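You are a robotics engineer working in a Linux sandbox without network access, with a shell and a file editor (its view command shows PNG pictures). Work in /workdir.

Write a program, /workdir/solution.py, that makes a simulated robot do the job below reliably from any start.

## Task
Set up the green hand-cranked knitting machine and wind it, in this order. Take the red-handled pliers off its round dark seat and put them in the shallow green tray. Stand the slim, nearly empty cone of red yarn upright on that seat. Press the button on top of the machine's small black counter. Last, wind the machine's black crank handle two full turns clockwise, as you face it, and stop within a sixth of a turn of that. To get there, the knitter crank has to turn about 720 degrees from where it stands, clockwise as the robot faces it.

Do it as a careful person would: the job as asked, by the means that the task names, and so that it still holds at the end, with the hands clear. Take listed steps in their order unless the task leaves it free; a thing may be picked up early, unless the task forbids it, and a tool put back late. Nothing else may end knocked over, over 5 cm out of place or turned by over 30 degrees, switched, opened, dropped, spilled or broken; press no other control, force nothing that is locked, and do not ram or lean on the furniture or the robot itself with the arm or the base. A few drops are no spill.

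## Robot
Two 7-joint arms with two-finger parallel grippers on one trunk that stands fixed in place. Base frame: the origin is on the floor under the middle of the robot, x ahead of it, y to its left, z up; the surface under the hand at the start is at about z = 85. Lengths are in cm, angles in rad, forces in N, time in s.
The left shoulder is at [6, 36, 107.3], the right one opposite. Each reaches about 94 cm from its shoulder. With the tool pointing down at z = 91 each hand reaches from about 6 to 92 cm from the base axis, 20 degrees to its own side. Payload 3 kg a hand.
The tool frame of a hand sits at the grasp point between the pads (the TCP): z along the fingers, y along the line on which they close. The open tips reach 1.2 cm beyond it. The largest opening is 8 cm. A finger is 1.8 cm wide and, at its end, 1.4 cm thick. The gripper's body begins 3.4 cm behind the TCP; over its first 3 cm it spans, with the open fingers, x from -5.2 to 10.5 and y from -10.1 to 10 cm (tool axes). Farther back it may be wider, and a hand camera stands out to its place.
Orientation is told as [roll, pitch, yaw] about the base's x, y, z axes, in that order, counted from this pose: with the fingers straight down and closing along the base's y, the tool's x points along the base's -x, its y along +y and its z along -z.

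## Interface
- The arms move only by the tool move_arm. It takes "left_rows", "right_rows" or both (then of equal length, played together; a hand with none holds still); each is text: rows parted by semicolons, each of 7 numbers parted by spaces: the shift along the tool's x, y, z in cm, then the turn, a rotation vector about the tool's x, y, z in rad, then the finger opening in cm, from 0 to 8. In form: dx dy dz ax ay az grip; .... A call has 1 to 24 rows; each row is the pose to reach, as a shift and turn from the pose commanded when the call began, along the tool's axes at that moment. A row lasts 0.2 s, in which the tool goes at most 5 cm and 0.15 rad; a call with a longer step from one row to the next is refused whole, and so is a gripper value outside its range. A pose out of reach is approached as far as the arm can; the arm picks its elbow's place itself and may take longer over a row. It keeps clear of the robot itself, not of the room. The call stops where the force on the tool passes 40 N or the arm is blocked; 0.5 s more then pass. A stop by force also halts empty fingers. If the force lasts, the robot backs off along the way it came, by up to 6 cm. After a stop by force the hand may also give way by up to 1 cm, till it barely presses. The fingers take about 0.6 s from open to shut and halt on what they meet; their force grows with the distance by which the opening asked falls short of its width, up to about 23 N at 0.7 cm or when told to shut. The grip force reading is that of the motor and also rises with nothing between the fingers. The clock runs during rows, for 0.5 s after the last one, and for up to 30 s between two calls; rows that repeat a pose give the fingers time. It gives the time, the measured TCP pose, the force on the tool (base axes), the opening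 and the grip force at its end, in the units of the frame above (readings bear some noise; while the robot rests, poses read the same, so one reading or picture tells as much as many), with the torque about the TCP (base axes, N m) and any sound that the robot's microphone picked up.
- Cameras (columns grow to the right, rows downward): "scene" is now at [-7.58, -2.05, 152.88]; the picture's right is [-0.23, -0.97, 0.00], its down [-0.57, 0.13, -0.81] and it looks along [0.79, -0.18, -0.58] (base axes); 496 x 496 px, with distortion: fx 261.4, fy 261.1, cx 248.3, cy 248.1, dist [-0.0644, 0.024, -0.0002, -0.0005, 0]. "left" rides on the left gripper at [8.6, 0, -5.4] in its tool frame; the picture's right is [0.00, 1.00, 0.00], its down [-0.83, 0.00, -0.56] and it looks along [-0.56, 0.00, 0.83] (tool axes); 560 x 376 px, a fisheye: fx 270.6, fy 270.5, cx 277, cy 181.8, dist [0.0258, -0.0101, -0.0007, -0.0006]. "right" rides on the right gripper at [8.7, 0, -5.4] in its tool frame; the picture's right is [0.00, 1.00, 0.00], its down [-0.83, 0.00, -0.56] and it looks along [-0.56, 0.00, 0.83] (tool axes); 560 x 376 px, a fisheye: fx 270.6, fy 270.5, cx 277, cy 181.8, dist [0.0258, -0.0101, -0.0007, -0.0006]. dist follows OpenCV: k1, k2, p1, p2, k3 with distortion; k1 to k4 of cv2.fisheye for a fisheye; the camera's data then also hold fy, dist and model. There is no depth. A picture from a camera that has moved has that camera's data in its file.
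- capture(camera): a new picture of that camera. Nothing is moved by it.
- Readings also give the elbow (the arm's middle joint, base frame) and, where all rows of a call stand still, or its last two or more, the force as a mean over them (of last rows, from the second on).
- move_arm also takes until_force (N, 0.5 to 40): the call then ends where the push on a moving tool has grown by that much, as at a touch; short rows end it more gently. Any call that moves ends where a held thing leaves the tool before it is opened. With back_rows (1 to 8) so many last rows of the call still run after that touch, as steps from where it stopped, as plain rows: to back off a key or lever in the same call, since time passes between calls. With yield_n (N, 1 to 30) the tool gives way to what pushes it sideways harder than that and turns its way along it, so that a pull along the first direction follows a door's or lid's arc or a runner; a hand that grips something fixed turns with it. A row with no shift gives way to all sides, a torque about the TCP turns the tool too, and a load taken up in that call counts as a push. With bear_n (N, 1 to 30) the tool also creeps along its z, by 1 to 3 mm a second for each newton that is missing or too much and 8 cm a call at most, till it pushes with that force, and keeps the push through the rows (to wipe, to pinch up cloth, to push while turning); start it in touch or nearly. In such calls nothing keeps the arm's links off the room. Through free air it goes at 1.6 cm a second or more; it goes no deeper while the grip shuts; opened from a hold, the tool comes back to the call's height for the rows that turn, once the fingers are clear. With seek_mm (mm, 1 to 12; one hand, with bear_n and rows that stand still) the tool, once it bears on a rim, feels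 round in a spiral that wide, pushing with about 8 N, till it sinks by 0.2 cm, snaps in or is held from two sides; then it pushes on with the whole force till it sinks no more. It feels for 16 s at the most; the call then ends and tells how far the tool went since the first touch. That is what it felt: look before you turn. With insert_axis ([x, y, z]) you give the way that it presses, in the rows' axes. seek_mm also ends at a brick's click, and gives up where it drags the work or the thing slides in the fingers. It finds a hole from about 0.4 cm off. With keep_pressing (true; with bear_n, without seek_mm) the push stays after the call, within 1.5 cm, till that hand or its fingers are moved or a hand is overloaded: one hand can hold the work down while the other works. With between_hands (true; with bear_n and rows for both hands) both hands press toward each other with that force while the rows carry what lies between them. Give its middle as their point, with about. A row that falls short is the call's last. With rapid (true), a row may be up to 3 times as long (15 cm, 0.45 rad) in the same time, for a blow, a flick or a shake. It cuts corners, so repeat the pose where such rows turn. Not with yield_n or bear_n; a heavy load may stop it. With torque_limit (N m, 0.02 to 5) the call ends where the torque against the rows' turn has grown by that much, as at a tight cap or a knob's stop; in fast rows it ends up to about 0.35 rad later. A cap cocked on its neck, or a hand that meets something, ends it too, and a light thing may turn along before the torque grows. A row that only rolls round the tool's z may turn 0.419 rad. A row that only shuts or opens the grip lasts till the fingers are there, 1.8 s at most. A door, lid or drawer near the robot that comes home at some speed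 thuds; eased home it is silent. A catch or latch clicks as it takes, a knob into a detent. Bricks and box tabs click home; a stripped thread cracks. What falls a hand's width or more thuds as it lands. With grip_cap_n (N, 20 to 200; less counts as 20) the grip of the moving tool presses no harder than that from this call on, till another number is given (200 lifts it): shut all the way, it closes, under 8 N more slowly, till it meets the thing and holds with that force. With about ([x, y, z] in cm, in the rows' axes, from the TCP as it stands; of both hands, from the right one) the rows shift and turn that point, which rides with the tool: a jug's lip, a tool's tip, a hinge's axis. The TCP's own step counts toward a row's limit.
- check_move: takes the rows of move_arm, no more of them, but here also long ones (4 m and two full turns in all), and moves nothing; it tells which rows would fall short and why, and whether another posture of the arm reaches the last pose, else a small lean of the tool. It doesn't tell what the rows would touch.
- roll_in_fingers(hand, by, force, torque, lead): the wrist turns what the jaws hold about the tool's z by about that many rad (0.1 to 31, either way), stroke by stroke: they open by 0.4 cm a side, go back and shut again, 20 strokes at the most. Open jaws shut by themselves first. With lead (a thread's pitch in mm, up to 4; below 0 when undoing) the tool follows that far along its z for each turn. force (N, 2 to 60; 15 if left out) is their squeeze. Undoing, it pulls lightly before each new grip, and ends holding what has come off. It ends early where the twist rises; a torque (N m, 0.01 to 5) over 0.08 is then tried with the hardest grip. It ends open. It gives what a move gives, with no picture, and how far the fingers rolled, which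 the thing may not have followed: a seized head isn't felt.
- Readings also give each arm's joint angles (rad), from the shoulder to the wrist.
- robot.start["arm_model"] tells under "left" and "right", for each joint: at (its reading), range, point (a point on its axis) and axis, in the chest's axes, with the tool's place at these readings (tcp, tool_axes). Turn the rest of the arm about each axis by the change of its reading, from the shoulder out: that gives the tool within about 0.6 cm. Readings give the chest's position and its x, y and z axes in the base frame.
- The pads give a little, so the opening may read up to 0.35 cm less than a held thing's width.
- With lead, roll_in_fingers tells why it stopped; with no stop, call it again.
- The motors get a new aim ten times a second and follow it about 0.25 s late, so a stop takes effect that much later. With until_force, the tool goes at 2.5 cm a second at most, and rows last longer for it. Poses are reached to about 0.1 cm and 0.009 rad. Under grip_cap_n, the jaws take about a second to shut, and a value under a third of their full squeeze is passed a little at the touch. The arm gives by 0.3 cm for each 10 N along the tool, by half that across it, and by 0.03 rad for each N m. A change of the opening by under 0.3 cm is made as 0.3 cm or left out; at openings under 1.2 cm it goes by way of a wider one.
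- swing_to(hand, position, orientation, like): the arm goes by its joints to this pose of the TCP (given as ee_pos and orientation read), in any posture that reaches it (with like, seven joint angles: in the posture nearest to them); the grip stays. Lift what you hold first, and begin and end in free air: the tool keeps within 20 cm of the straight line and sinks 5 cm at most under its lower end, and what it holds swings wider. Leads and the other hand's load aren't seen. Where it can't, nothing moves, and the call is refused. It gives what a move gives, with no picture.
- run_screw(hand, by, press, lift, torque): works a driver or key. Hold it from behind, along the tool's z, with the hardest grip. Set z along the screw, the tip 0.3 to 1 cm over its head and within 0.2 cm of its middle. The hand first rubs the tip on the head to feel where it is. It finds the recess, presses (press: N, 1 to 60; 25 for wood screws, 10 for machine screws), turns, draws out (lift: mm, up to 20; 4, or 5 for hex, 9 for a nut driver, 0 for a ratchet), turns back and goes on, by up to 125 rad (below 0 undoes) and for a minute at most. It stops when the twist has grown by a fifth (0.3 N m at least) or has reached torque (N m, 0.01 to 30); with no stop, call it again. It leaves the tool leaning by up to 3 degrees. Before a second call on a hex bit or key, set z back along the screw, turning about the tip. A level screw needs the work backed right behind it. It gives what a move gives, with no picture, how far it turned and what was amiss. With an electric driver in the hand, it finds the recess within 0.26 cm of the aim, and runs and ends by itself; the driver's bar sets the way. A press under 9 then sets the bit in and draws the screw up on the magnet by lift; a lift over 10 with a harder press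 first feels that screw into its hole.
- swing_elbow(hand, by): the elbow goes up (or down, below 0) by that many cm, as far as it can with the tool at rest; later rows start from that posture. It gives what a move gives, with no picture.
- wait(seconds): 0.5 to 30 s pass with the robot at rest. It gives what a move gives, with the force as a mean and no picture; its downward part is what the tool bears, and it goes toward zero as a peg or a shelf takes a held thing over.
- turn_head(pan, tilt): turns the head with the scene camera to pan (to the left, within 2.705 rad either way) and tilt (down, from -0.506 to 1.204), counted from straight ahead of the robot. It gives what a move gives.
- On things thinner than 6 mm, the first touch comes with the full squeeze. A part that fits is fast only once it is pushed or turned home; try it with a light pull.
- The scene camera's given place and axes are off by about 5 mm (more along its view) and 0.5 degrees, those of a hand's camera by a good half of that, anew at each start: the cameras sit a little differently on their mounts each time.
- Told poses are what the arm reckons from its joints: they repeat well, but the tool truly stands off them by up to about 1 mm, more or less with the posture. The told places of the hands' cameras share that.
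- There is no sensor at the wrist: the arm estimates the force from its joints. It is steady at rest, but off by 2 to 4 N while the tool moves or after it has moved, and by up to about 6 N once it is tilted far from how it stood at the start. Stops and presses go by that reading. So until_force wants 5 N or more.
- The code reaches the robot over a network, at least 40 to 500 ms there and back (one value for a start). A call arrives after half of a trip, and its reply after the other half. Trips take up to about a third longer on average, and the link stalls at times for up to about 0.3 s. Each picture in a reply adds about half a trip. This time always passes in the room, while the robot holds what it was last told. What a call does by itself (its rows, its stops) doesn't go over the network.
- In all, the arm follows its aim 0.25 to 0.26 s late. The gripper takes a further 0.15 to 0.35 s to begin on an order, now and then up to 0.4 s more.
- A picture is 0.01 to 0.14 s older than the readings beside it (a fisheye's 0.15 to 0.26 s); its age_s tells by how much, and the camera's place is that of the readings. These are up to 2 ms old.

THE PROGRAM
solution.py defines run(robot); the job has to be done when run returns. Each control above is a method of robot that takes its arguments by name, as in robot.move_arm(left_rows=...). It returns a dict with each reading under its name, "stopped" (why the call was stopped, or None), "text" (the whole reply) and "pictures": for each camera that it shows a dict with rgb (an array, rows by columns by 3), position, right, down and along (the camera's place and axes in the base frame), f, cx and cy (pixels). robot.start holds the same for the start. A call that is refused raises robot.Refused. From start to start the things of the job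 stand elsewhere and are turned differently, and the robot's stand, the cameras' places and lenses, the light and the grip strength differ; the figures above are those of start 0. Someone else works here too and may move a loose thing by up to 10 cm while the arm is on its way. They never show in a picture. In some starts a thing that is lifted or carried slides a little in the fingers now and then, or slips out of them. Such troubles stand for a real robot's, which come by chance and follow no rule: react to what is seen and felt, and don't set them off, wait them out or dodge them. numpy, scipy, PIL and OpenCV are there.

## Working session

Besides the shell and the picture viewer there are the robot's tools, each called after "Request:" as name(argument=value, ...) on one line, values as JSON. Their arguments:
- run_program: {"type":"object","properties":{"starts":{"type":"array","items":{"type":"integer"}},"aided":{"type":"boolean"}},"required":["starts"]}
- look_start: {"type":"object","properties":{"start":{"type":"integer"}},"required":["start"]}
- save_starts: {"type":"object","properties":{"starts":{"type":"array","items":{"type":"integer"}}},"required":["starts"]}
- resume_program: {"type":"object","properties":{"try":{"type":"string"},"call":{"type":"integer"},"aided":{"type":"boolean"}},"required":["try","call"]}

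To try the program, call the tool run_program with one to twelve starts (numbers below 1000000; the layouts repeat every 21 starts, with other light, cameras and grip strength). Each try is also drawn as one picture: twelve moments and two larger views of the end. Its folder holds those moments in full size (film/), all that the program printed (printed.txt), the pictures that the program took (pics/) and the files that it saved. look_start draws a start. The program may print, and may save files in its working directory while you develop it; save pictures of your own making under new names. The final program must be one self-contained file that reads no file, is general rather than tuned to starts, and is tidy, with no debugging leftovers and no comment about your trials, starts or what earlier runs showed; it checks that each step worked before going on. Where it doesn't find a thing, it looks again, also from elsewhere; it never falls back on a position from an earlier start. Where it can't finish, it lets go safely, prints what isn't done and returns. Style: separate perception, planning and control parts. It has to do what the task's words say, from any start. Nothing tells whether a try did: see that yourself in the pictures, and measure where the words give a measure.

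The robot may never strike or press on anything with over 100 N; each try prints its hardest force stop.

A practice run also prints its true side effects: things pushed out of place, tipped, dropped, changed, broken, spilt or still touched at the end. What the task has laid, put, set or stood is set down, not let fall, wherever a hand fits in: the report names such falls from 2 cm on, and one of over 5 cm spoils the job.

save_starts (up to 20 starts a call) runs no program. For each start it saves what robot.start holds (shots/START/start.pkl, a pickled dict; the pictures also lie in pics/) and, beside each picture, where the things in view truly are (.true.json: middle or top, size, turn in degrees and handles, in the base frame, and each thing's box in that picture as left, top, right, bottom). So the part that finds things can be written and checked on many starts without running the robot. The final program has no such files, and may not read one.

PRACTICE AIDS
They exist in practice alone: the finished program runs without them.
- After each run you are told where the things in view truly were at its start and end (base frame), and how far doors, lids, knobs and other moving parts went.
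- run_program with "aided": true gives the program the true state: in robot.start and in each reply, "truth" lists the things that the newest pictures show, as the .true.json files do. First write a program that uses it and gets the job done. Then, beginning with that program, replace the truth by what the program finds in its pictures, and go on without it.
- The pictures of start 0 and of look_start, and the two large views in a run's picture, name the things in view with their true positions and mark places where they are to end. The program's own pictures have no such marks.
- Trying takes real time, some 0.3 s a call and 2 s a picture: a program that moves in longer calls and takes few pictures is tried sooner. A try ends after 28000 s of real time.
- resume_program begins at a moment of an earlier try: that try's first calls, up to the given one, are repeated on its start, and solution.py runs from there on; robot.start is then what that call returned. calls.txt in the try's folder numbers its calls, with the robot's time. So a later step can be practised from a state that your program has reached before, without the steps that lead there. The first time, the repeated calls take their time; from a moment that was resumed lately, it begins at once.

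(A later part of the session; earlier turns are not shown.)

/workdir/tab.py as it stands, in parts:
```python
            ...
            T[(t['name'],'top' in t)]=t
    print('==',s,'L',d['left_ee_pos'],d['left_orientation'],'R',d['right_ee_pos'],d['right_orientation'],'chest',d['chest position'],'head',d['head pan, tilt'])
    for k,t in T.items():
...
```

View /workdir/dev/m_scene_0.png

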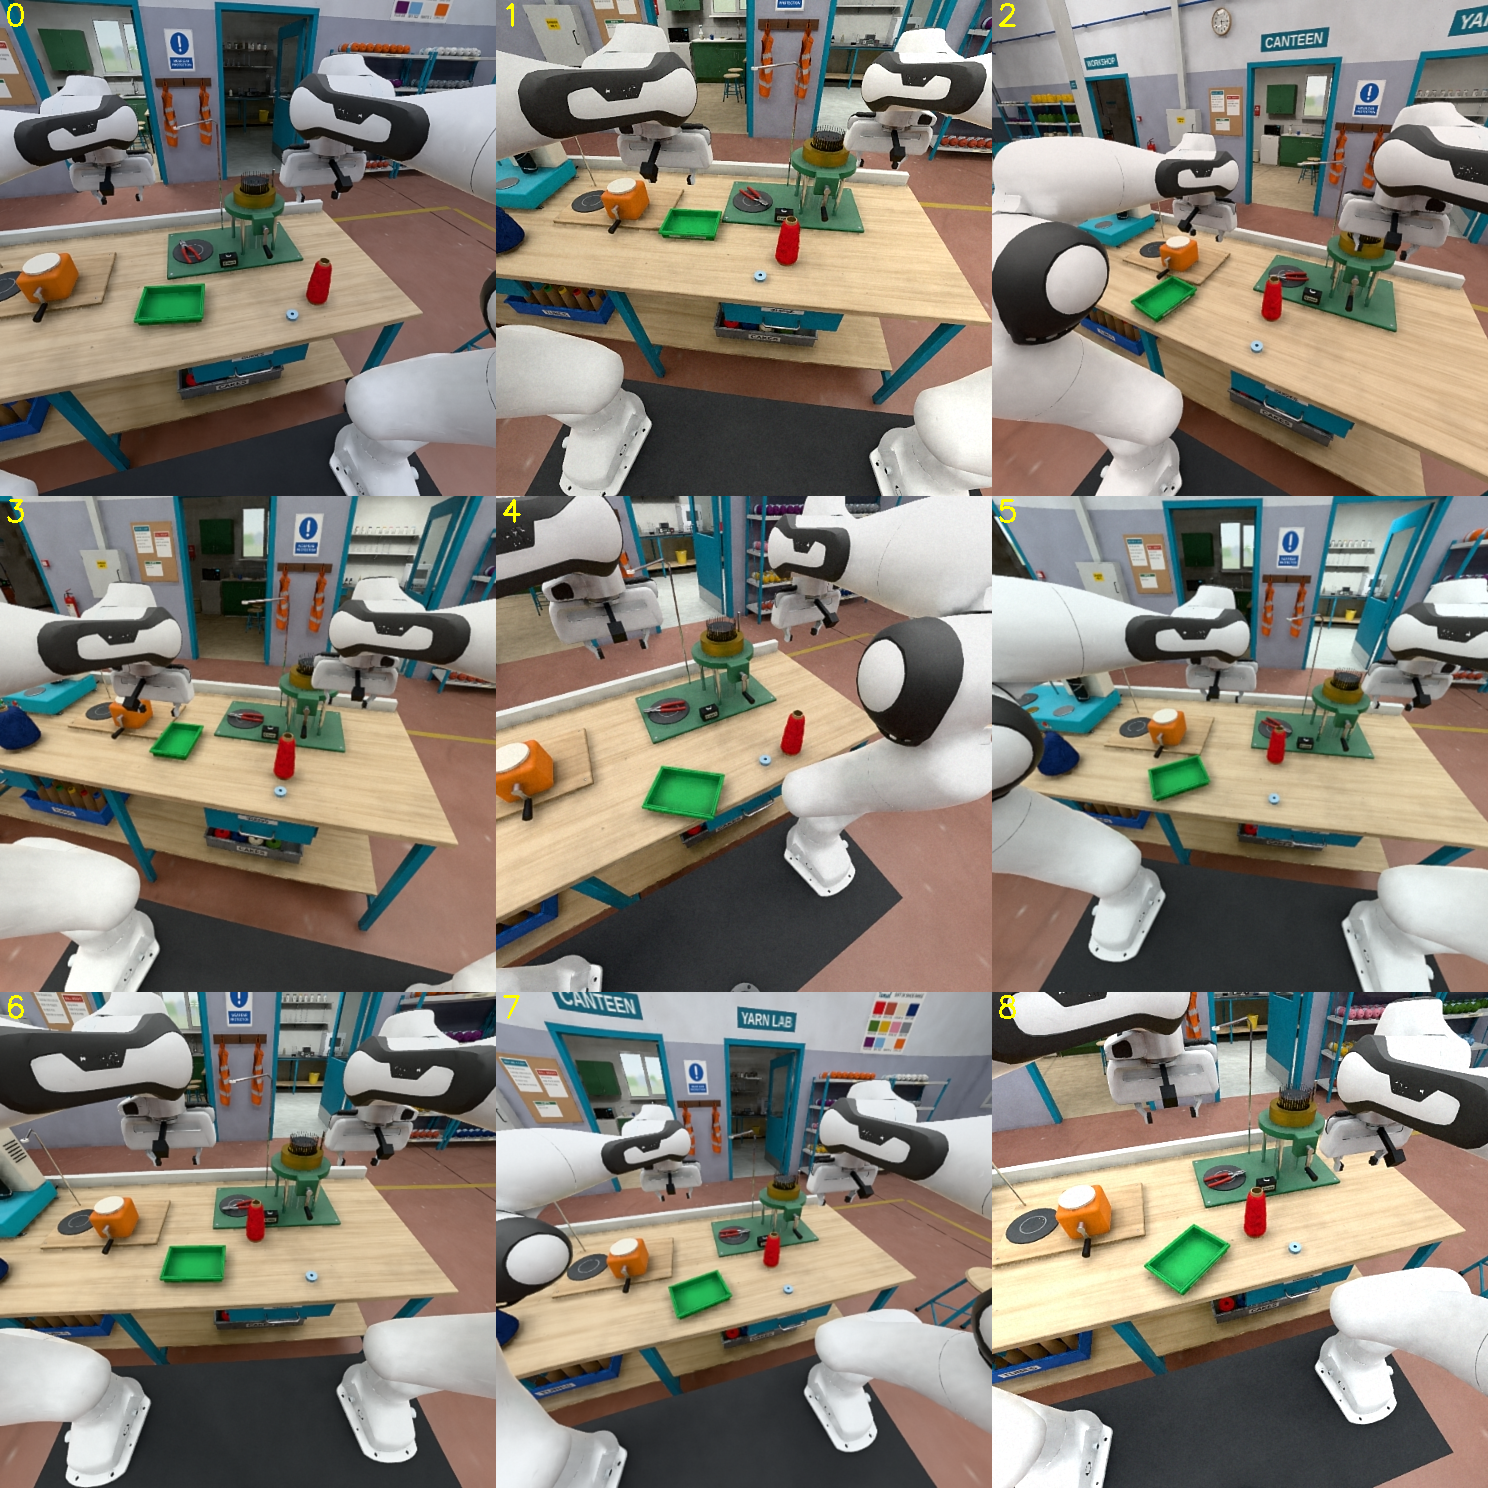

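```bash
cd /workdir; cat > dev/tab2.py <<'E'
import json,pickle,glob
for s in range(21):
    d=pickle.load(open(f'shots/{s}/start.pkl','rb'))
    T={}
    for c in ['scene','left','right']:
        for t in json.load(open(f'shots/{s}/pics/000_{c}.true.json'))['things']:
            T[(t['name'],'top' in t)]=t
    g=lambda n,k,top=False: T.get((n,top),{}).get(k)
    print(s,'seat',g('knitter supply seat','top',True)[:2],g('knitter supply seat','yaw',True),'pl',g('pliers','centre')[:2],g('pliers','yaw'),'tray',g('passed sample tray','centre')[:2],g('passed sample tray','yaw'),'cone',g('nearly empty cone','centre')[:2],'wax',(g('wax ring','centre')or[0])[:2],'crank',g('knitter crank','handles'),g('knitter crank','now'), 'L',d['left_ee_pos'],'R',d['right_ee_pos'], set(k[0] for k in T)-{'pliers','passed sample tray','nearly empty cone','knitter supply seat','knitter zero button','knitter crank','wax ring','knitter cam ring','hand winder platter','hand winder crank'})
E
python3 dev/tab2.py; rm tab.py
```

```text
0 seat [86.0, 0.0] -90.0 pl [85.5, 1.6] 19.0 tray [56.7, 8.8] 82.0 cone [49.8, -40.9] wax [44.0, -29.5] crank [[65.3, -27.0, 96.5]] 0.0 L [63.56, 16.96, 123.46] R [46.16, -32.41, 127.21] set()
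1 seat [91.0, 10.0] -90.0 pl [92.3, 9.8] -138.0 tray [71.8, 32.0] -88.0 cone [58.5, -5.0] wax [49.0, 3.2] crank [[70.3, -17.0, 96.5]] 0.0 L [45.83, 24.83, 121.28] R [62.91, -26.25, 119.84] set()
2 seat [86.0, 25.0] -90.0 pl [84.8, 24.3] 117.0 tray [49.2, 65.3] -10.0 cone [60.4, 23.7] wax [44.0, 22.8] crank [[65.3, -2.0, 96.5]] 0.0 L [48.66, 42.89, 120.49] R [48.36, -3.82, 127.05] set()
3 seat [96.0, 25.0] -90.0 pl [96.8, 25.1] 90.0 tray [73.0, 48.8] -179.0 cone [63.8, 3.4] wax [54.0, 3.5] crank [[75.3, -2.0, 96.5]] 0.0 L [44.8, 36.36, 118.8] R [58.5, -11.33, 119.56] set()
4 seat [76.0, -15.0] -90.0 pl [77.7, -13.9] 76.0 tray [34.5, -7.5] 52.0 cone [34.4, -47.6] wax [34.0, -36.3] crank [[55.3, -42.0, 96.5]] 0.0 L [48.3, -5.0, 128.09] R [43.26, -51.67, 123.55] set()
5 seat [81.0, -5.0] -90.0 pl [81.7, -5.3] -127.0 tray [43.6, 32.7] 122.0 cone [60.4, -5.2] wax [39.0, -5.1] crank [[60.3, -32.0, 96.5]] 0.0 L [49.49, 14.28, 120.17] R [49.18, -35.12, 121.94] set()
6 seat [81.0, 0.0] -90.0 pl [79.7, -1.1] 105.0 tray [46.3, 16.1] 88.0 cone [60.8, -6.8] wax [39.0, -24.8] crank [[60.3, -27.0, 96.5]] 0.0 L [46.41, 14.23, 126.08] R [48.64, -32.98, 123.64] set()
7 seat [81.0, -20.0] -90.0 pl [80.8, -20.7] -93.0 tray [45.4, 1.8] 103.0 cone [56.2, -32.5] wax [39.0, -33.7] crank [[60.3, -47.0, 96.5]] 0.0 L [63.9, 4.83, 120.72] R [38.17, -42.89, 125.86] set()
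8 seat [81.0, -20.0] -90.0 pl [78.7, -20.3] -79.0 tray [43.7, 0.2] -52.0 cone [50.3, -23.1] wax [39.0, -32.8] crank [[60.3, -47.0, 96.5]] 0.0 L [48.42, -3.08, 128.03] R [35.25, -41.72, 117.69] set()
9 seat [76.0, 5.0] -90.0 pl [78.1, 5.1] -109.0 tray [35.9, 31.2] 49.0 cone [38.1, 4.9] wax [46.3, -12.0] crank [[55.3, -22.0, 96.5]] 0.0 L [55.88, 21.88, 119.0] R [52.9, -27.12, 118.42] set()
10 seat [81.0, 5.0] -90.0 pl [81.8, 5.1] 90.0 tray [40.5, 21.8] -104.0 cone [49.0, -10.8] wax [0] crank [[60.3, -22.0, 96.5]] 0.0 L [65.57, 19.57, 120.64] R [60.36, -34.3, 124.03] set()
11 seat [86.0, 25.0] -90.0 pl [86.8, 25.1] 90.0 tray [43.5, 45.3] 1.0 cone [60.4, 31.7] wax [40.5, 8.0] crank [[65.3, -2.0, 96.5]] 0.0 L [50.43, 39.25, 125.35] R [59.75, -4.74, 121.57] set()
12 seat [81.0, 0.0] -90.0 pl [80.7, -0.1] 165.0 tray [41.0, 35.4] 41.0 cone [57.3, -8.8] wax [39.0, -1.3] crank [[60.3, -27.0, 96.5]] 0.0 L [57.32, 23.28, 118.64] R [51.58, -26.82, 119.02] set()
13 seat [81.0, 10.0] -90.0 pl [80.7, 11.8] -88.0 tray [44.5, 34.2] 66.0 cone [48.4, -9.0] wax [39.0, -15.1] crank [[60.3, -17.0, 96.5]] 0.0 L [56.64, 22.95, 117.63] R [49.26, -25.17, 124.92] set()
14 seat [81.0, 0.0] -90.0 pl [81.2, 1.2] 63.0 tray [43.6, 23.5] -9.0 cone [56.3, -8.6] wax [39.0, -22.4] crank [[60.3, -27.0, 96.5]] 0.0 L [59.43, 22.95, 119.89] R [47.31, -31.51, 117.54] set()
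15 seat [81.0, 5.0] -90.0 pl [81.8, 5.1] 90.0 tray [54.6, 27.9] -32.0 cone [48.0, -22.4] wax [39.0, -15.0] crank [[60.3, -22.0, 96.5]] 0.0 L [61.4, 16.76, 117.32] R [62.73, -28.69, 118.51] set()
16 seat [86.0, -5.0] -90.0 pl [86.8, -4.9] 90.0 tray [53.7, 26.3] 96.0 cone [56.7, -13.9] wax [44.0, -6.4] crank [[65.3, -32.0, 96.5]] 0.0 L [47.99, 7.46, 126.11] R [47.46, -29.98, 120.42] set()Traceback (most recent call last):
  File "/workdir/dev/tab2.py", line 9, in <module>
    print(s,'seat',g('knitter supply seat','top',True)[:2],g('knitter supply seat','yaw',True),'pl',g('pliers','centre')[:2],g('pliers','yaw'),'tray',g('passed sample tray','centre')[:2],g('passed sample tray','yaw'),'cone',g('nearly empty cone','centre')[:2],'wax',(g('wax ring','centre')or[0])[:2],'crank',g('knitter crank','handles'),g('knitter crank','now'), 'L',d['left_ee_pos'],'R',d['right_ee_pos'], set(k[0] for k in T)-{'pliers','passed sample tray','nearly empty cone','knitter supply seat','knitter zero button','knitter crank','wax ring','knitter cam ring','hand winder platter','hand winder crank'})
                                                                                                                                                      ~~~~~~~~~~~~~~~~~~~~~~~~~~~~~~~~^^^^
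TypeError: 'NoneType' object is not subscriptable
```

View /workdir/dev/m_scene_1.png

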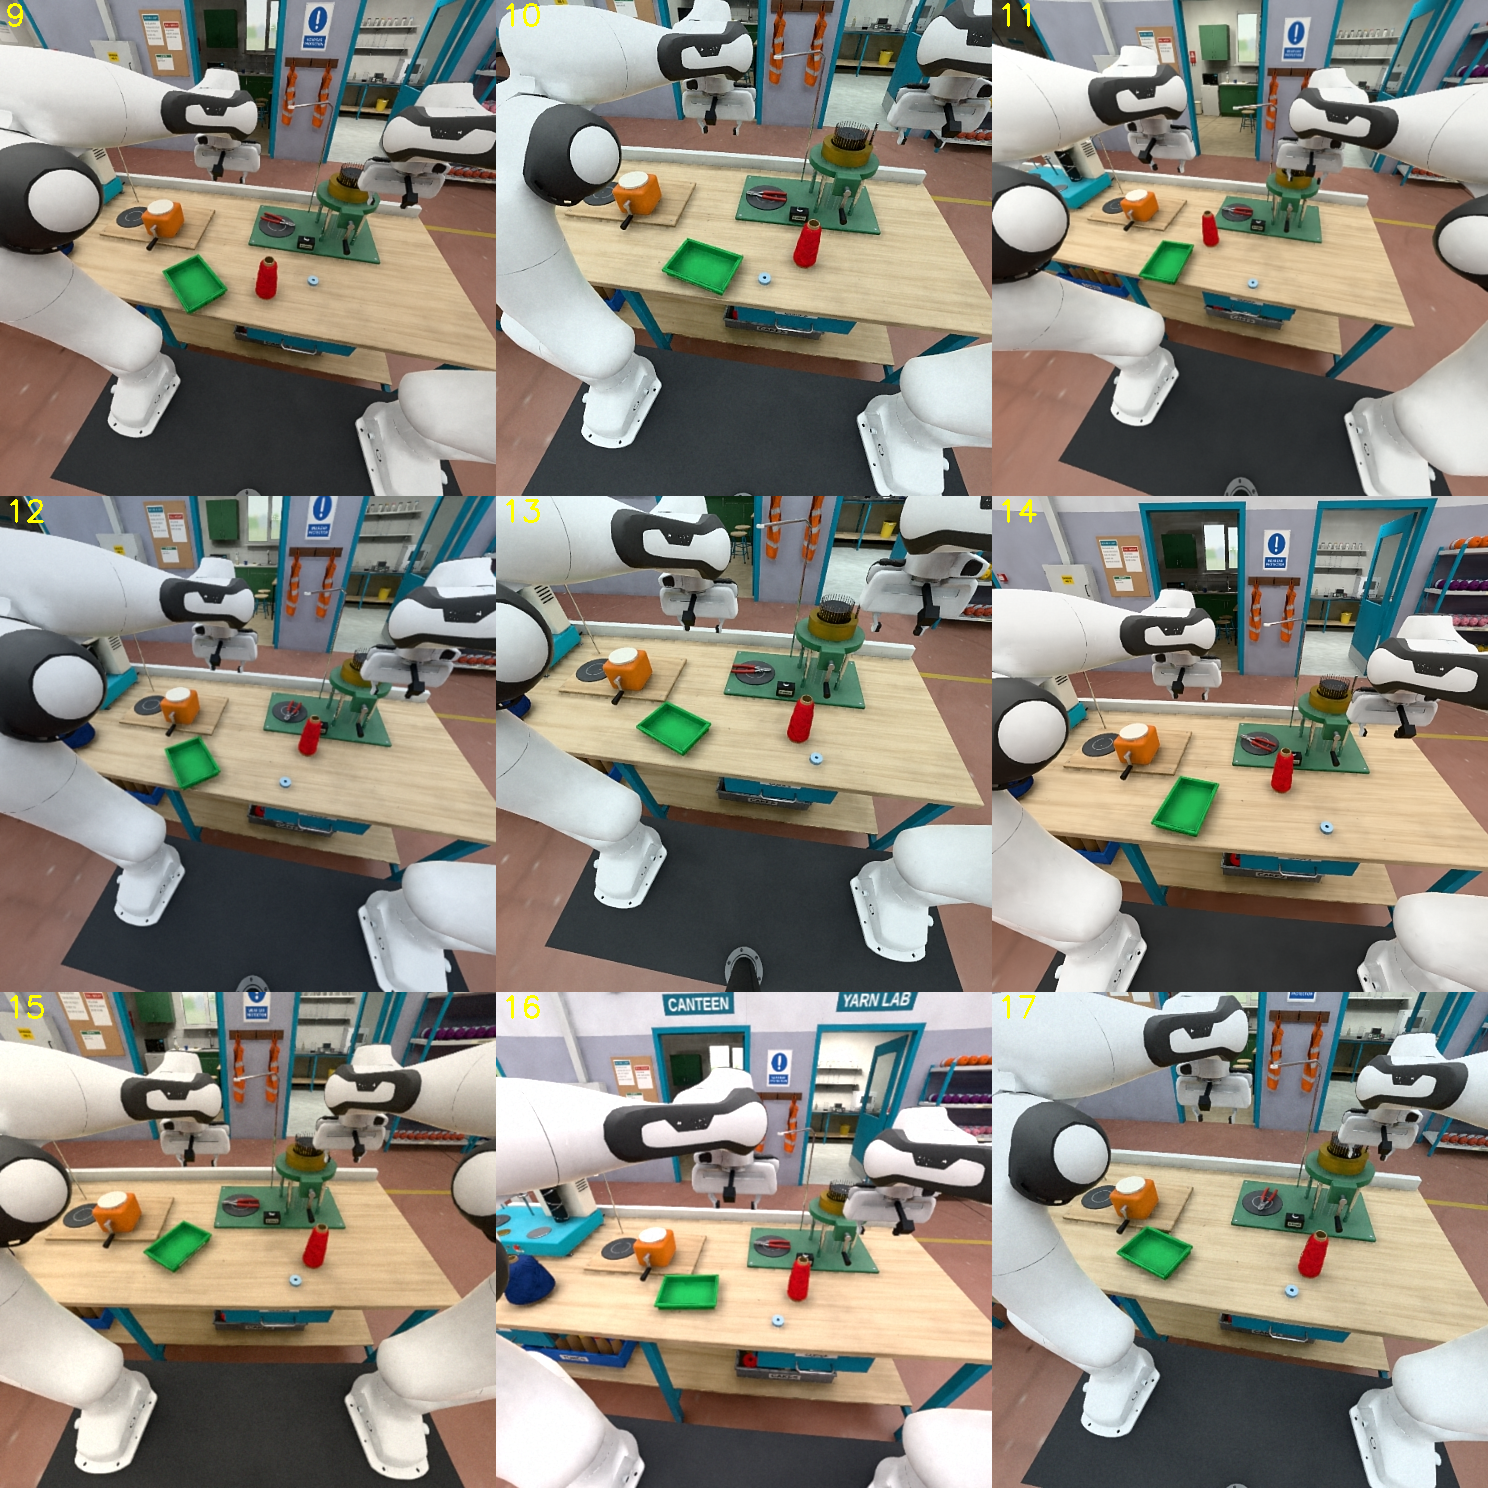

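View /workdir/dev/m_right_0.png

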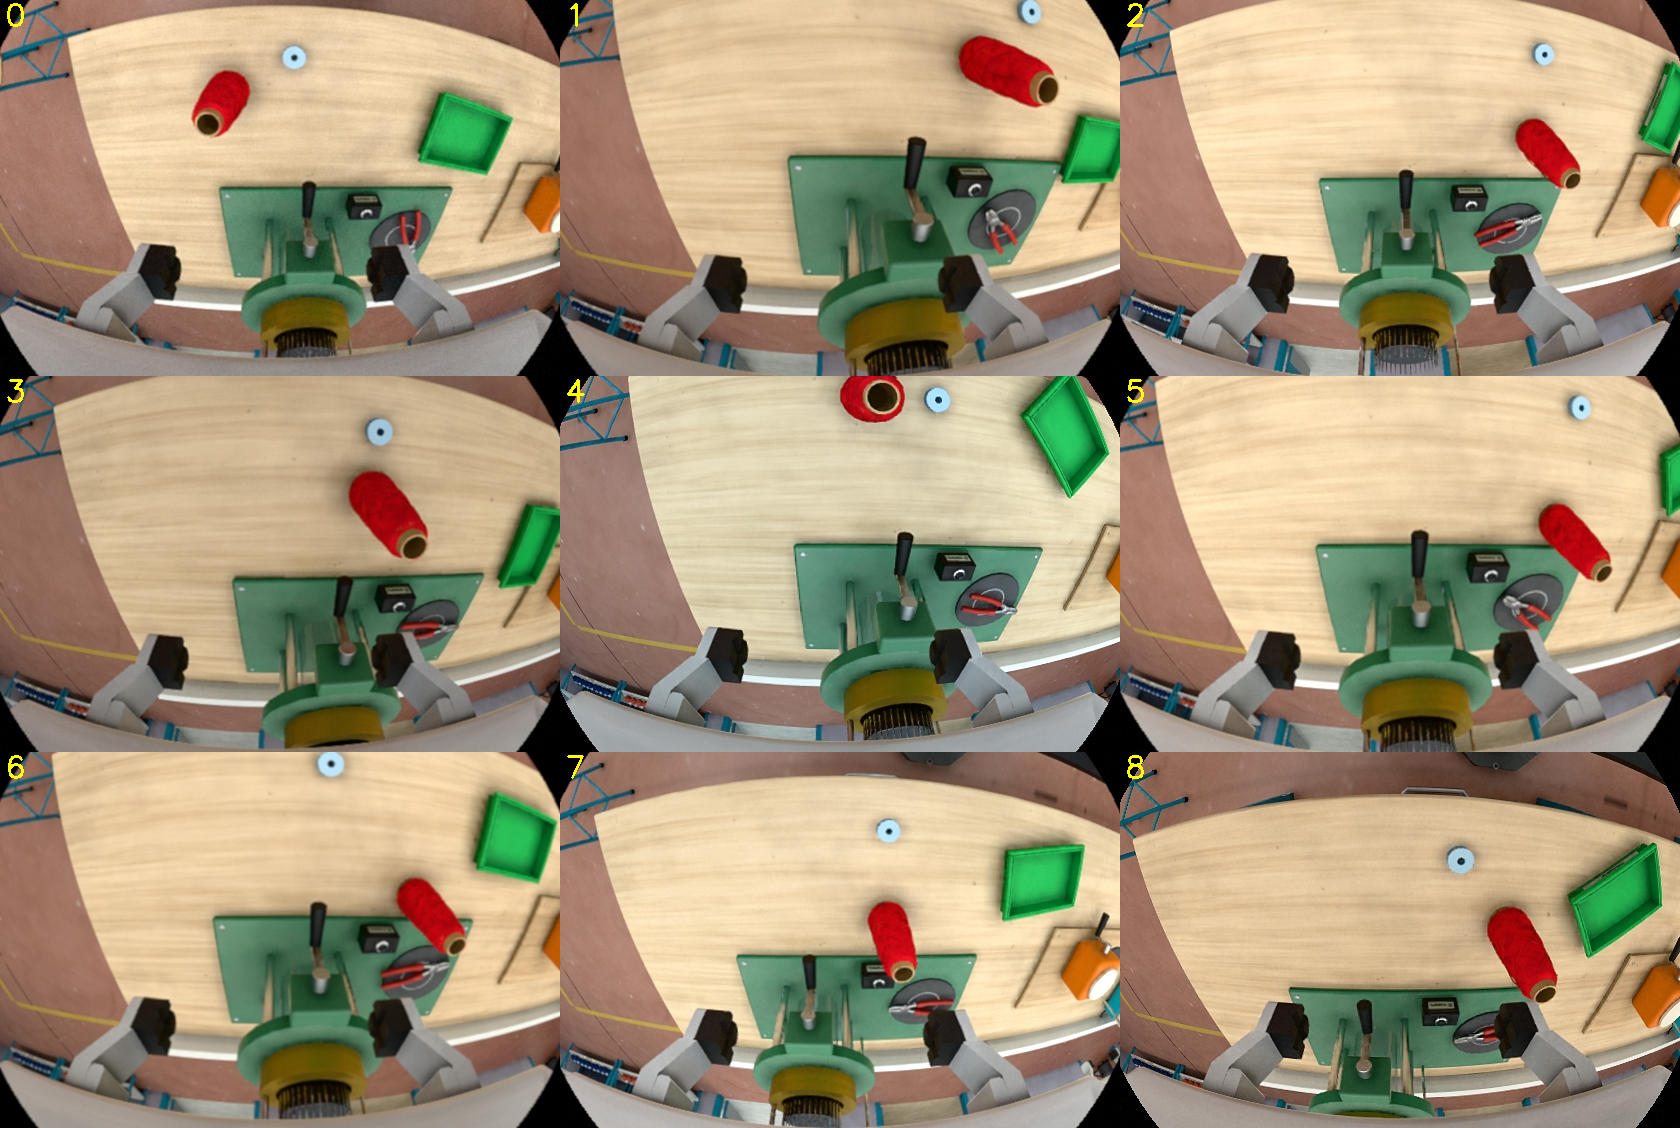

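```bash
cd /workdir; sed -i "s/g('passed sample tray','centre')\[:2\]/(g('passed sample tray','centre') or g('passed sample tray','top',True) or [0])[:2]/; s/g('nearly empty cone','centre')\[:2\]/(g('nearly empty cone','centre') or [0])[:2]/" dev/tab2.py; python3 dev/tab2.py | tail -4
cat > dev/crop.py <<'E'
import sys,cv2
f,x0,y0,x1,y1,s,o=sys.argv[1:8]
im=cv2.imread(f)[int(y0):int(y1),int(x0):int(x1)]
cv2.imwrite(o,cv2.resize(im,None,fx=float(s),fy=float(s),interpolation=cv2.INTER_CUBIC))
E
python3 dev/crop.py shots/10/pics/000_scene.png 220 20 420 290 5 dev/c1.png; python3 dev/crop.py shots/10/pics/000_left.png 0 0 560 376 2.5 dev/c2.png
```

```text
17 seat [76.0, 5.0] -90.0 pl [77.6, 4.3] 166.0 tray [41.5, 39.1] None cone [43.6, -14.1] wax [0] crank [[55.3, -22.0, 96.5]] 0.0 L [62.45, 19.92, 125.62] R [64.69, -25.98, 117.5] set()
18 seat [86.0, 0.0] -90.0 pl [87.4, 0.6] -97.0 tray [48.0, 26.7] -163.0 cone [60.3, 0.1] wax [44.0, -20.5] crank [[65.3, -27.0, 96.5]] 0.0 L [48.84, 21.0, 123.8] R [45.06, -27.96, 124.8] set()
19 seat [76.0, -15.0] -90.0 pl [78.0, -14.9] -171.0 tray [35.1, 15.7] None cone [42.0, -44.2] wax [39.0, -32.0] crank [[55.3, -42.0, 96.5]] 0.0 L [55.82, 3.99, 126.75] R [46.68, -45.91, 117.35] set()
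20 seat [86.0, 0.0] -90.0 pl [85.1, 1.8] -99.0 tray [59.7, 15.2] -4.0 cone [66.4, -13.9] wax [44.0, -13.5] crank [[65.3, -27.0, 96.5]] 0.0 L [53.3, 15.44, 123.73] R [53.87, -34.68, 123.56] set()
```

View /workdir/dev/c1.png

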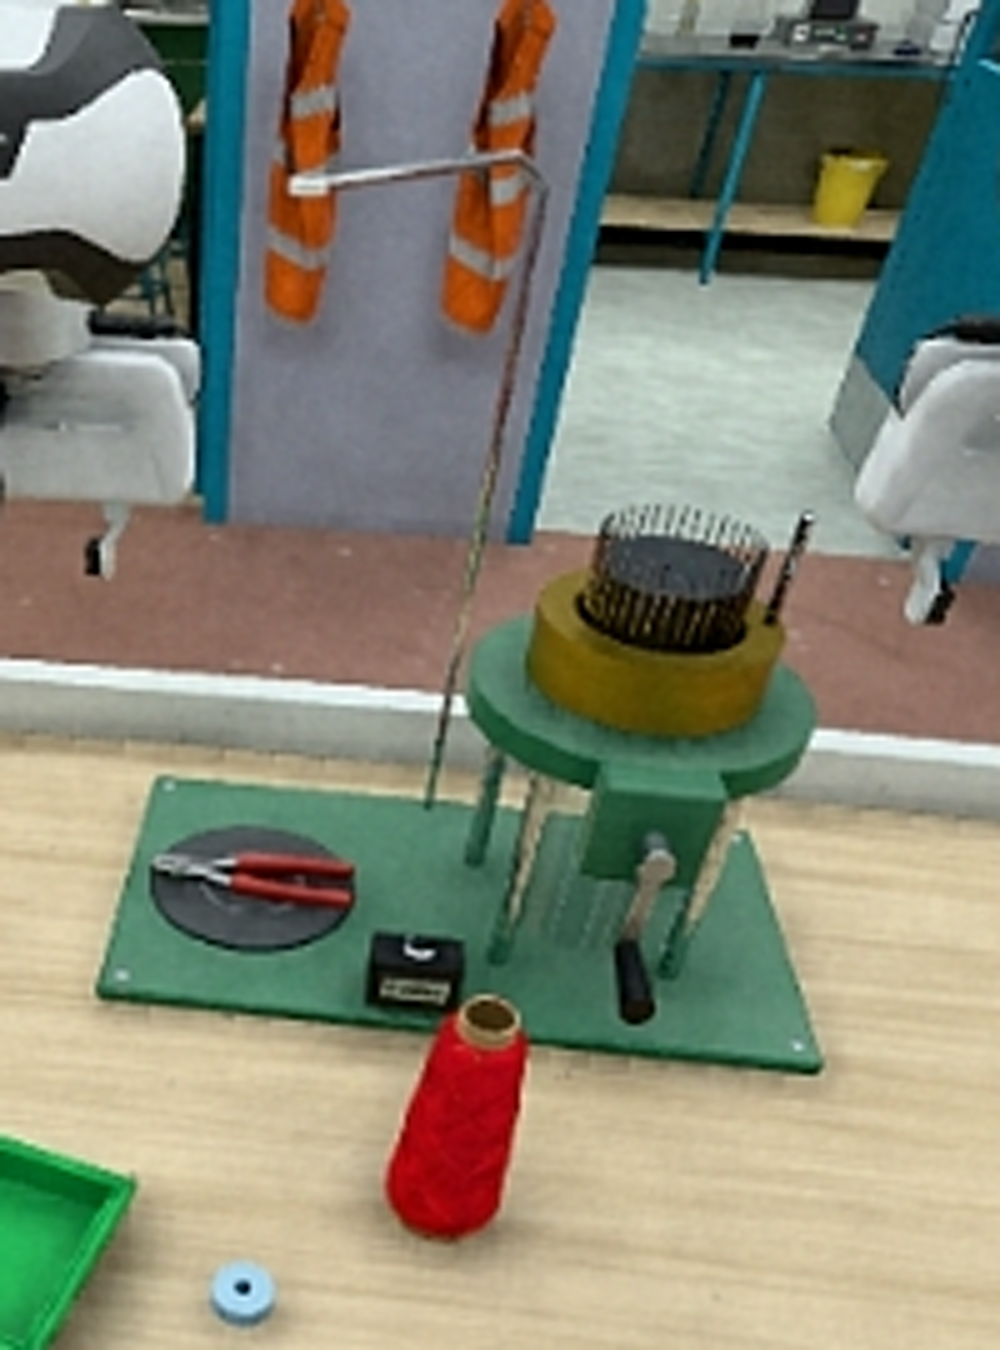

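View /workdir/dev/c2.png

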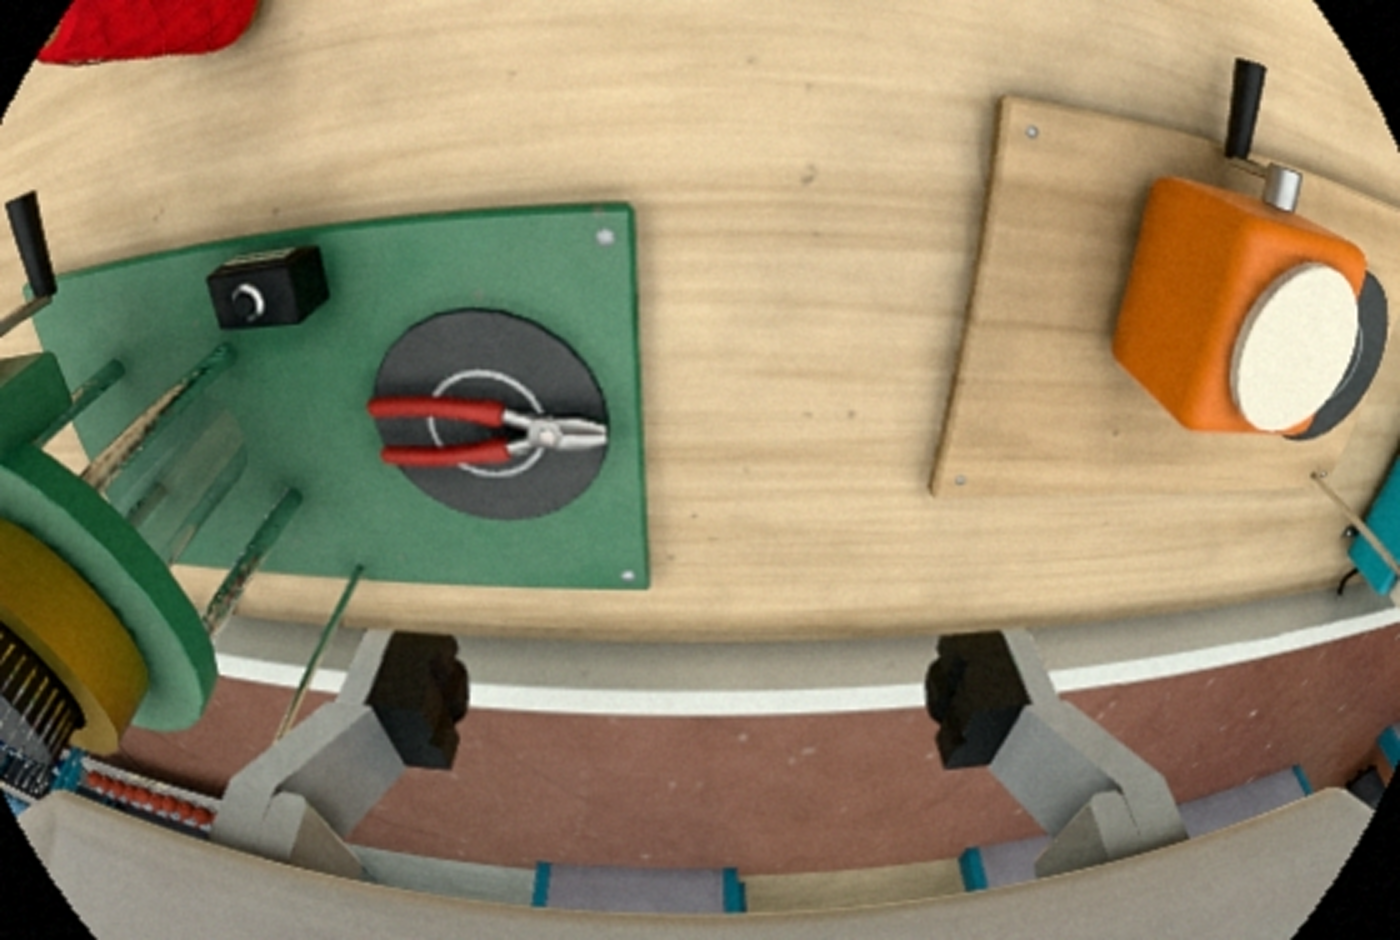

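```bash
cd /workdir; cat > dev/cam.py <<'E'
import numpy as np,cv2,pickle,json
class Cam:
    def __init__(s,p):
        s.p=np.array(p['position'],float); s.R=np.array([p['right'],p['down'],p['along']],float)
        u,_,v=np.linalg.svd(s.R); s.R=u@v
        s.f=np.array([p['f'],p.get('fy',p['f'])]); s.c=np.array([p['cx'],p['cy']]); s.d=np.array(p['dist'],float); s.fish=p['model']=='fisheye'
        s.rgb=p.get('rgb')
        s.K=np.array([[s.f[0],0,s.c[0]],[0,s.f[1],s.c[1]],[0,0,1]])
    def proj(s,P):
        P=np.asarray(P,float); q=(P-s.p)@s.R.T
        if s.fish:
            r=np.hypot(q[...,0],q[...,1])+1e-12; th=np.arctan2(r,q[...,2]); t2=th*th
            td=th*(1+t2*(s.d[0]+t2*(s.d[1]+t2*(s.d[2]+t2*s.d[3]))))
            xy=q[...,:2]*(td/r)[...,None]
        else:
            x=q[...,0]/q[...,2];y=q[...,1]/q[...,2];r2=x*x+y*y;k1,k2,p1,p2,k3=s.d
            k=1+r2*(k1+r2*(k2+r2*k3))
            xy=np.stack([x*k+2*p1*x*y+p2*(r2+2*x*x),y*k+p1*(r2+2*y*y)+2*p2*x*y],-1)
        return xy*s.f+s.c
    def ray(s,uv):
        uv=np.asarray(uv,float); sh=uv.shape[:-1]; xy=(uv.reshape(-1,2)-s.c)/s.f
        if s.fish:
            td=np.hypot(xy[:,0],xy[:,1])+1e-12; th=td.copy()
            for _ in range(12):
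                t2=th*th; th=td/(1+t2*(s.d[0]+t2*(s.d[1]+t2*(s.d[2]+t2*s.d[3]))))
            q=np.c_[xy/td[:,None]*np.sin(th)[:,None],np.cos(th)]
        else:
            u=cv2.undistortPoints(uv.reshape(-1,1,2),s.K,s.d).reshape(-1,2); q=np.c_[u,np.ones(len(u))]; q/=np.linalg.norm(q,axis=1)[:,None]
        return (q@s.R).reshape(sh+(3,))
    def atz(s,uv,z):
        r=s.ray(uv); return s.p+r*((z-s.p[2])/r[...,2])[...,None]
def load(s):
    d=pickle.load(open(f'/workdir/shots/{s}/start.pkl','rb'))
    T={}
    for c in ['scene','left','right']:
        for t in json.load(open(f'/workdir/shots/{s}/pics/000_{c}.true.json'))['things']:
            T[t['name']+('_top' if 'top' in t else '')]=t
    return d,T
def loadpic(f):
    p=json.load(open(f.replace('.png','.json'))); p['rgb']=cv2.imread(f)[:,:,::-1].copy(); return p
def tri(obs):
    A=np.zeros((3,3));b=np.zeros(3)
    for p,r in obs:
        M=np.eye(3)-np.outer(r,r);A+=M;b+=M@p
    x=np.linalg.solve(A,b)
    return x,[round(float(np.linalg.norm(np.cross(x-p,r))),2) for p,r in obs]
E
cat > dev/g1.py <<'E'
import sys; sys.path.insert(0,'dev')
from cam import *
def ob(s,uv,cam='scene'):
    d,T=load(s); c=Cam(d['pictures'][cam]); o=np.array(T['knitter supply seat_top']['top'])*[1,1,0]
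    return c.p-o,c.ray(uv)
print('eye',tri([ob(10,(282,57)),ob(0,(176,128)),ob(3,(247,105)),ob(11,(243,108)),ob(4,(135,75)),ob(7,(234,146)),ob(8,(226,35))]))
d,T=load(10); c=Cam(d['pictures']['scene']); o=np.array([81,5,0])
print('foot',c.atz((220+428/5,20+808/5),86.8)-o)
for n,uv in dict(elbow1=(520,155),elbow2=(545,185),eye=(310,185),pin=(808,515)).items():
    r=c.ray((220+uv[0]/5,20+uv[1]/5))
    for x in [0,5,10,12,14]: print(n,(c.p+r*(81+x-c.p[0])/r[0]-o).round(1))
c=Cam(d['pictures']['left'])
for uv in [(630,203),(650,588),(360,568),(228,350),(295,495),(605,237),(627,576)]:
    print(uv,(c.atz(np.array(uv)/2.5,86.8)-o).round(1))
E
python3 dev/g1.py
cat > dev/ortho.py <<'E'
import sys; sys.path.insert(0,'dev')
from cam import *
def ortho(c,z,x0,x1,y0,y1,s):
    xs=np.arange(x1,x0,-1/s); ys=np.arange(y1,y0,-1/s)
    X,Y=np.meshgrid(xs,ys,indexing='ij'); uv=c.proj(np.stack([X,Y,X*0+z],-1)).astype(np.float32)
    return cv2.remap(c.rgb,uv[...,0],uv[...,1],cv2.INTER_CUBIC)
if __name__=='__main__':
    ims=[]
    for s,cam in [(10,'left'),(1,'right'),(10,'scene'),(0,'left')]:
        d,T=load(s); c=Cam(d['pictures'][cam]); o=T['knitter supply seat_top']['top']
        im=ortho(c,86.8,o[0]-25,o[0]+20,o[1]-50,o[1]+20,10)[:,:,::-1].copy()
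        for i in range(0,700,50): cv2.line(im,(i,0),(i,8),(0,0,255))
        for i in range(0,450,50): cv2.line(im,(0,i),(8,i),(0,0,255))
        cv2.circle(im,(200,200),79,(0,255,255))
        ims.append(im)
    cv2.imwrite('dev/c1.png',np.vstack([np.hstack(ims[:2]),np.hstack(ims[2:])]))
E
python3 dev/ortho.py
```

```text
eye (array([ -2.19746967,  -0.30998522, 136.62946661]), [0.85, 0.66, 1.74, 0.38, 0.5, 0.69, 1.24])
foot [ 12.54156218 -14.12068777  86.8       ]
elbow1 [ -0.  -11.2 137.5]
elbow1 [  5.  -11.7 136.7]
elbow1 [ 10.  -12.1 136. ]
elbow1 [ 12.  -12.2 135.7]
elbow1 [ 14.  -12.4 135.4]
elbow2 [  0.  -12.9 136.2]
elbow2 [  5.  -13.4 135.3]
elbow2 [ 10.  -13.9 134.5]
elbow2 [ 12.  -14.1 134.2]
elbow2 [ 14.  -14.4 133.8]
eye [  0.    0.4 135.7]
eye [  5.    0.6 134.8]
eye [ 10.    0.9 133.9]
eye [ 12.    1.  133.6]
eye [ 14.    1.1 133.3]
pin [  0.  -33.6 119.3]
pin [  5.  -35.2 117.5]
pin [ 10.  -36.9 115.7]
pin [ 12.  -37.6 115. ]
pin [ 14.  -38.2 114.3]
(630, 203) [-15.1  11.2  86.8]
(650, 588) [15.8 11.4 86.8]
(360, 568) [ 14.4 -14.1  86.8]
(228, 350) [ -6.9 -19.4  86.8]
(295, 495) [  6.5 -17.8  86.8]
(605, 237) [-13.1   9.7  86.8]
(627, 576) [14.4  9.6 86.8]
```

View /workdir/dev/c1.png

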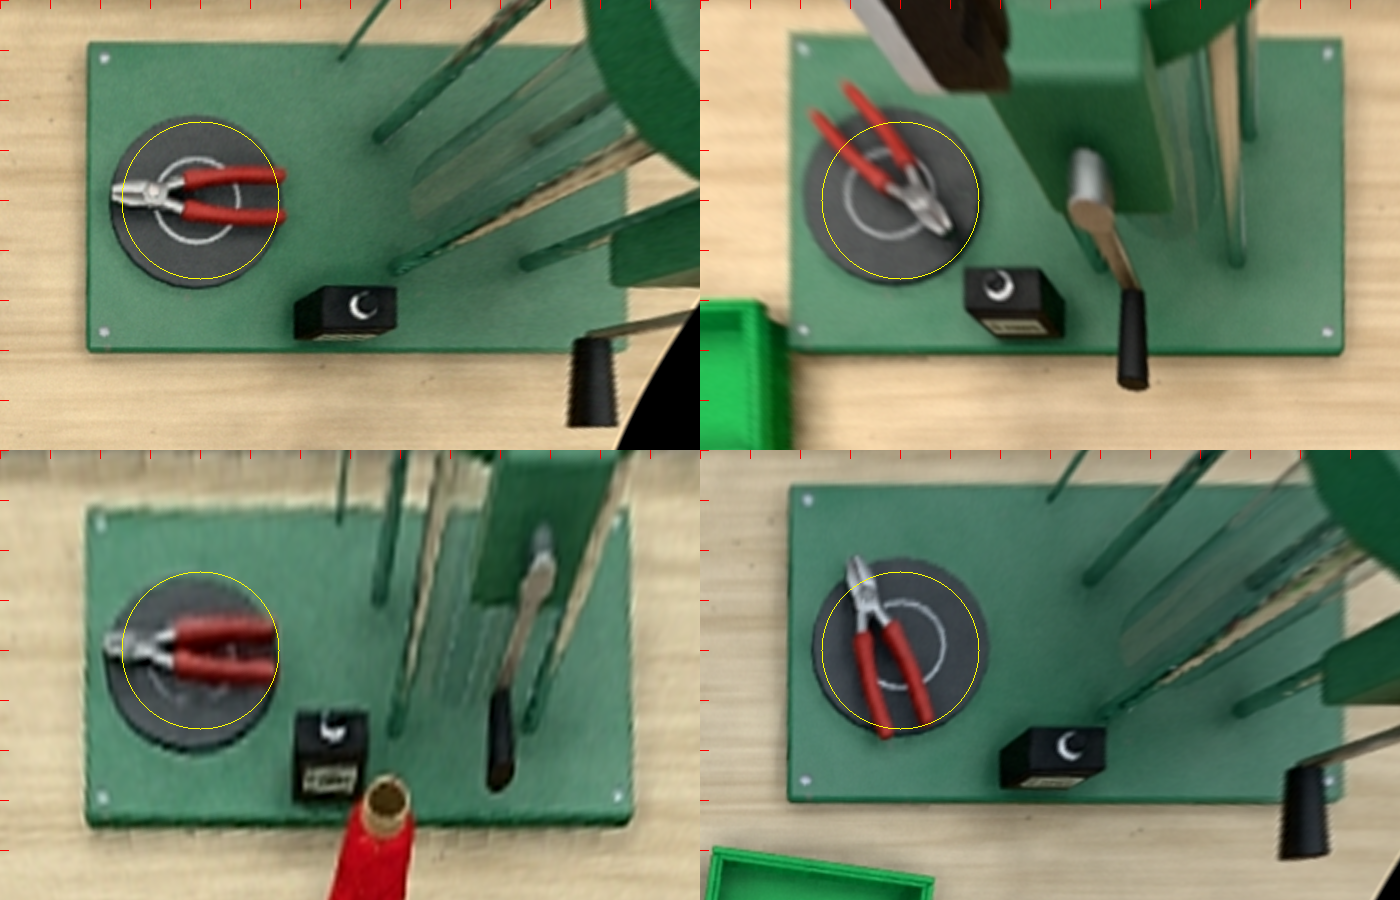

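```bash
cd /workdir; cat > dev/kin0.py <<'E'
import numpy as np
from scipy.spatial.transform import Rotation as Rot
R_DOWN=np.diag([-1.,1.,-1.])
def unit(v):
    v=np.asarray(v,float); return v/np.maximum(np.linalg.norm(v,axis=-1,keepdims=True),1e-12)
def rotm(axis,ang):
    ang=np.asarray(ang,float); x,y,z=axis
    K=np.array([[0,-z,y],[z,0,-x],[-y,x,0]])
    return np.eye(3)+np.sin(ang)[...,None,None]*K+(1-np.cos(ang))[...,None,None]*(K@K)
def rpy2R(r): return Rot.from_euler('xyz',r).as_matrix()@R_DOWN
def R2rpy(R): return Rot.from_matrix(R@R_DOWN.T).as_euler('xyz')
def zero_model(m,chest):
    pts=np.array(m['point'],float)+chest; ax=unit(m['axis']); tcp=np.array(m['tcp'])+chest; R=np.array(m['tool_axes']).T
    for i in range(7):
        Q=rotm(ax[i],-m['at'][i])
        pts[i+1:]=(pts[i+1:]-pts[i])@Q.T+pts[i]; ax[i+1:]=ax[i+1:]@Q.T; tcp=Q@(tcp-pts[i])+pts[i]; R=Q@R
    return pts,ax,tcp,R
if __name__=='__main__':
    import pickle
    np.set_printoptions(precision=3,suppress=True)
    for s in (0,7):
      d=pickle.load(open(f'/workdir/shots/{s}/start.pkl','rb'))
      for h in ('left','right'):
        pts,ax,tcp,R=zero_model(d['arm_model'][h],np.array(d['chest position']))
        print(h);print(np.c_[pts,ax]);print(tcp,R.ravel())
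E
python3 dev/kin0.py
```

```text
left
[[  6.     36.01  107.32    0.      0.     -1.   ]
 [  6.     36.01  107.32   -0.      1.      0.   ]
 [  6.004  36.01  138.915  -0.      0.     -1.   ]
 [ 14.249  36.011 138.916  -0.      1.      0.   ]
 [  6.001  36.006 177.318  -0.     -0.     -1.   ]
 [  6.001  36.006 177.318  -0.      1.      0.   ]
 [ -2.801  36.005 188.017  -0.      0.     -1.   ]]
[ -2.801  36.003 198.017] [ 1. -0.  0.  0.  1. -0. -0.  0.  1.]
right
[[  6.    -35.99  107.32    0.      0.      1.   ]
 [  6.    -35.99  107.32    0.      1.      0.   ]
 [  5.996 -35.995 138.921  -0.      0.      1.   ]
 [ 14.247 -35.992 138.92    0.      1.      0.   ]
 [  5.993 -35.988 177.318  -0.      0.      1.   ]
 [  5.993 -35.988 177.318   0.      1.      0.   ]
 [ -2.812 -35.986 188.012  -0.     -0.      1.   ]]
[ -2.815 -35.987 198.012] [ 1.  0. -0. -0.  1. -0.  0.  0.  1.]
left
[[  5.99   36.    107.31    0.      0.     -1.   ]
 [  5.99   36.    107.31    0.      1.      0.   ]
 [  5.992  36.002 138.911  -0.      0.     -1.   ]
 [ 14.239  35.997 138.911   0.      1.     -0.   ]
 [  5.994  35.997 177.312   0.     -0.     -1.   ]
 [  5.994  35.997 177.312  -0.      1.     -0.   ]
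 [ -2.81   36.002 188.006  -0.     -0.     -1.   ]]
[ -2.805  36.005 198.006] [ 1. -0.  0.  0.  1.  0. -0. -0.  1.]
right
[[  5.99  -36.    107.31    0.      0.      1.   ]
 [  5.99  -36.    107.31    0.      1.      0.   ]
 [  5.99  -36.001 138.909  -0.      0.      1.   ]
 [ 14.242 -35.999 138.908   0.      1.      0.   ]
 [  5.993 -36.003 177.306  -0.      0.      1.   ]
 [  5.993 -36.003 177.306   0.      1.     -0.   ]
 [ -2.801 -35.998 188.004   0.      0.      1.   ]]
[ -2.803 -36.002 198.004] [ 1.  0.  0. -0.  1.  0. -0. -0.  1.]
```

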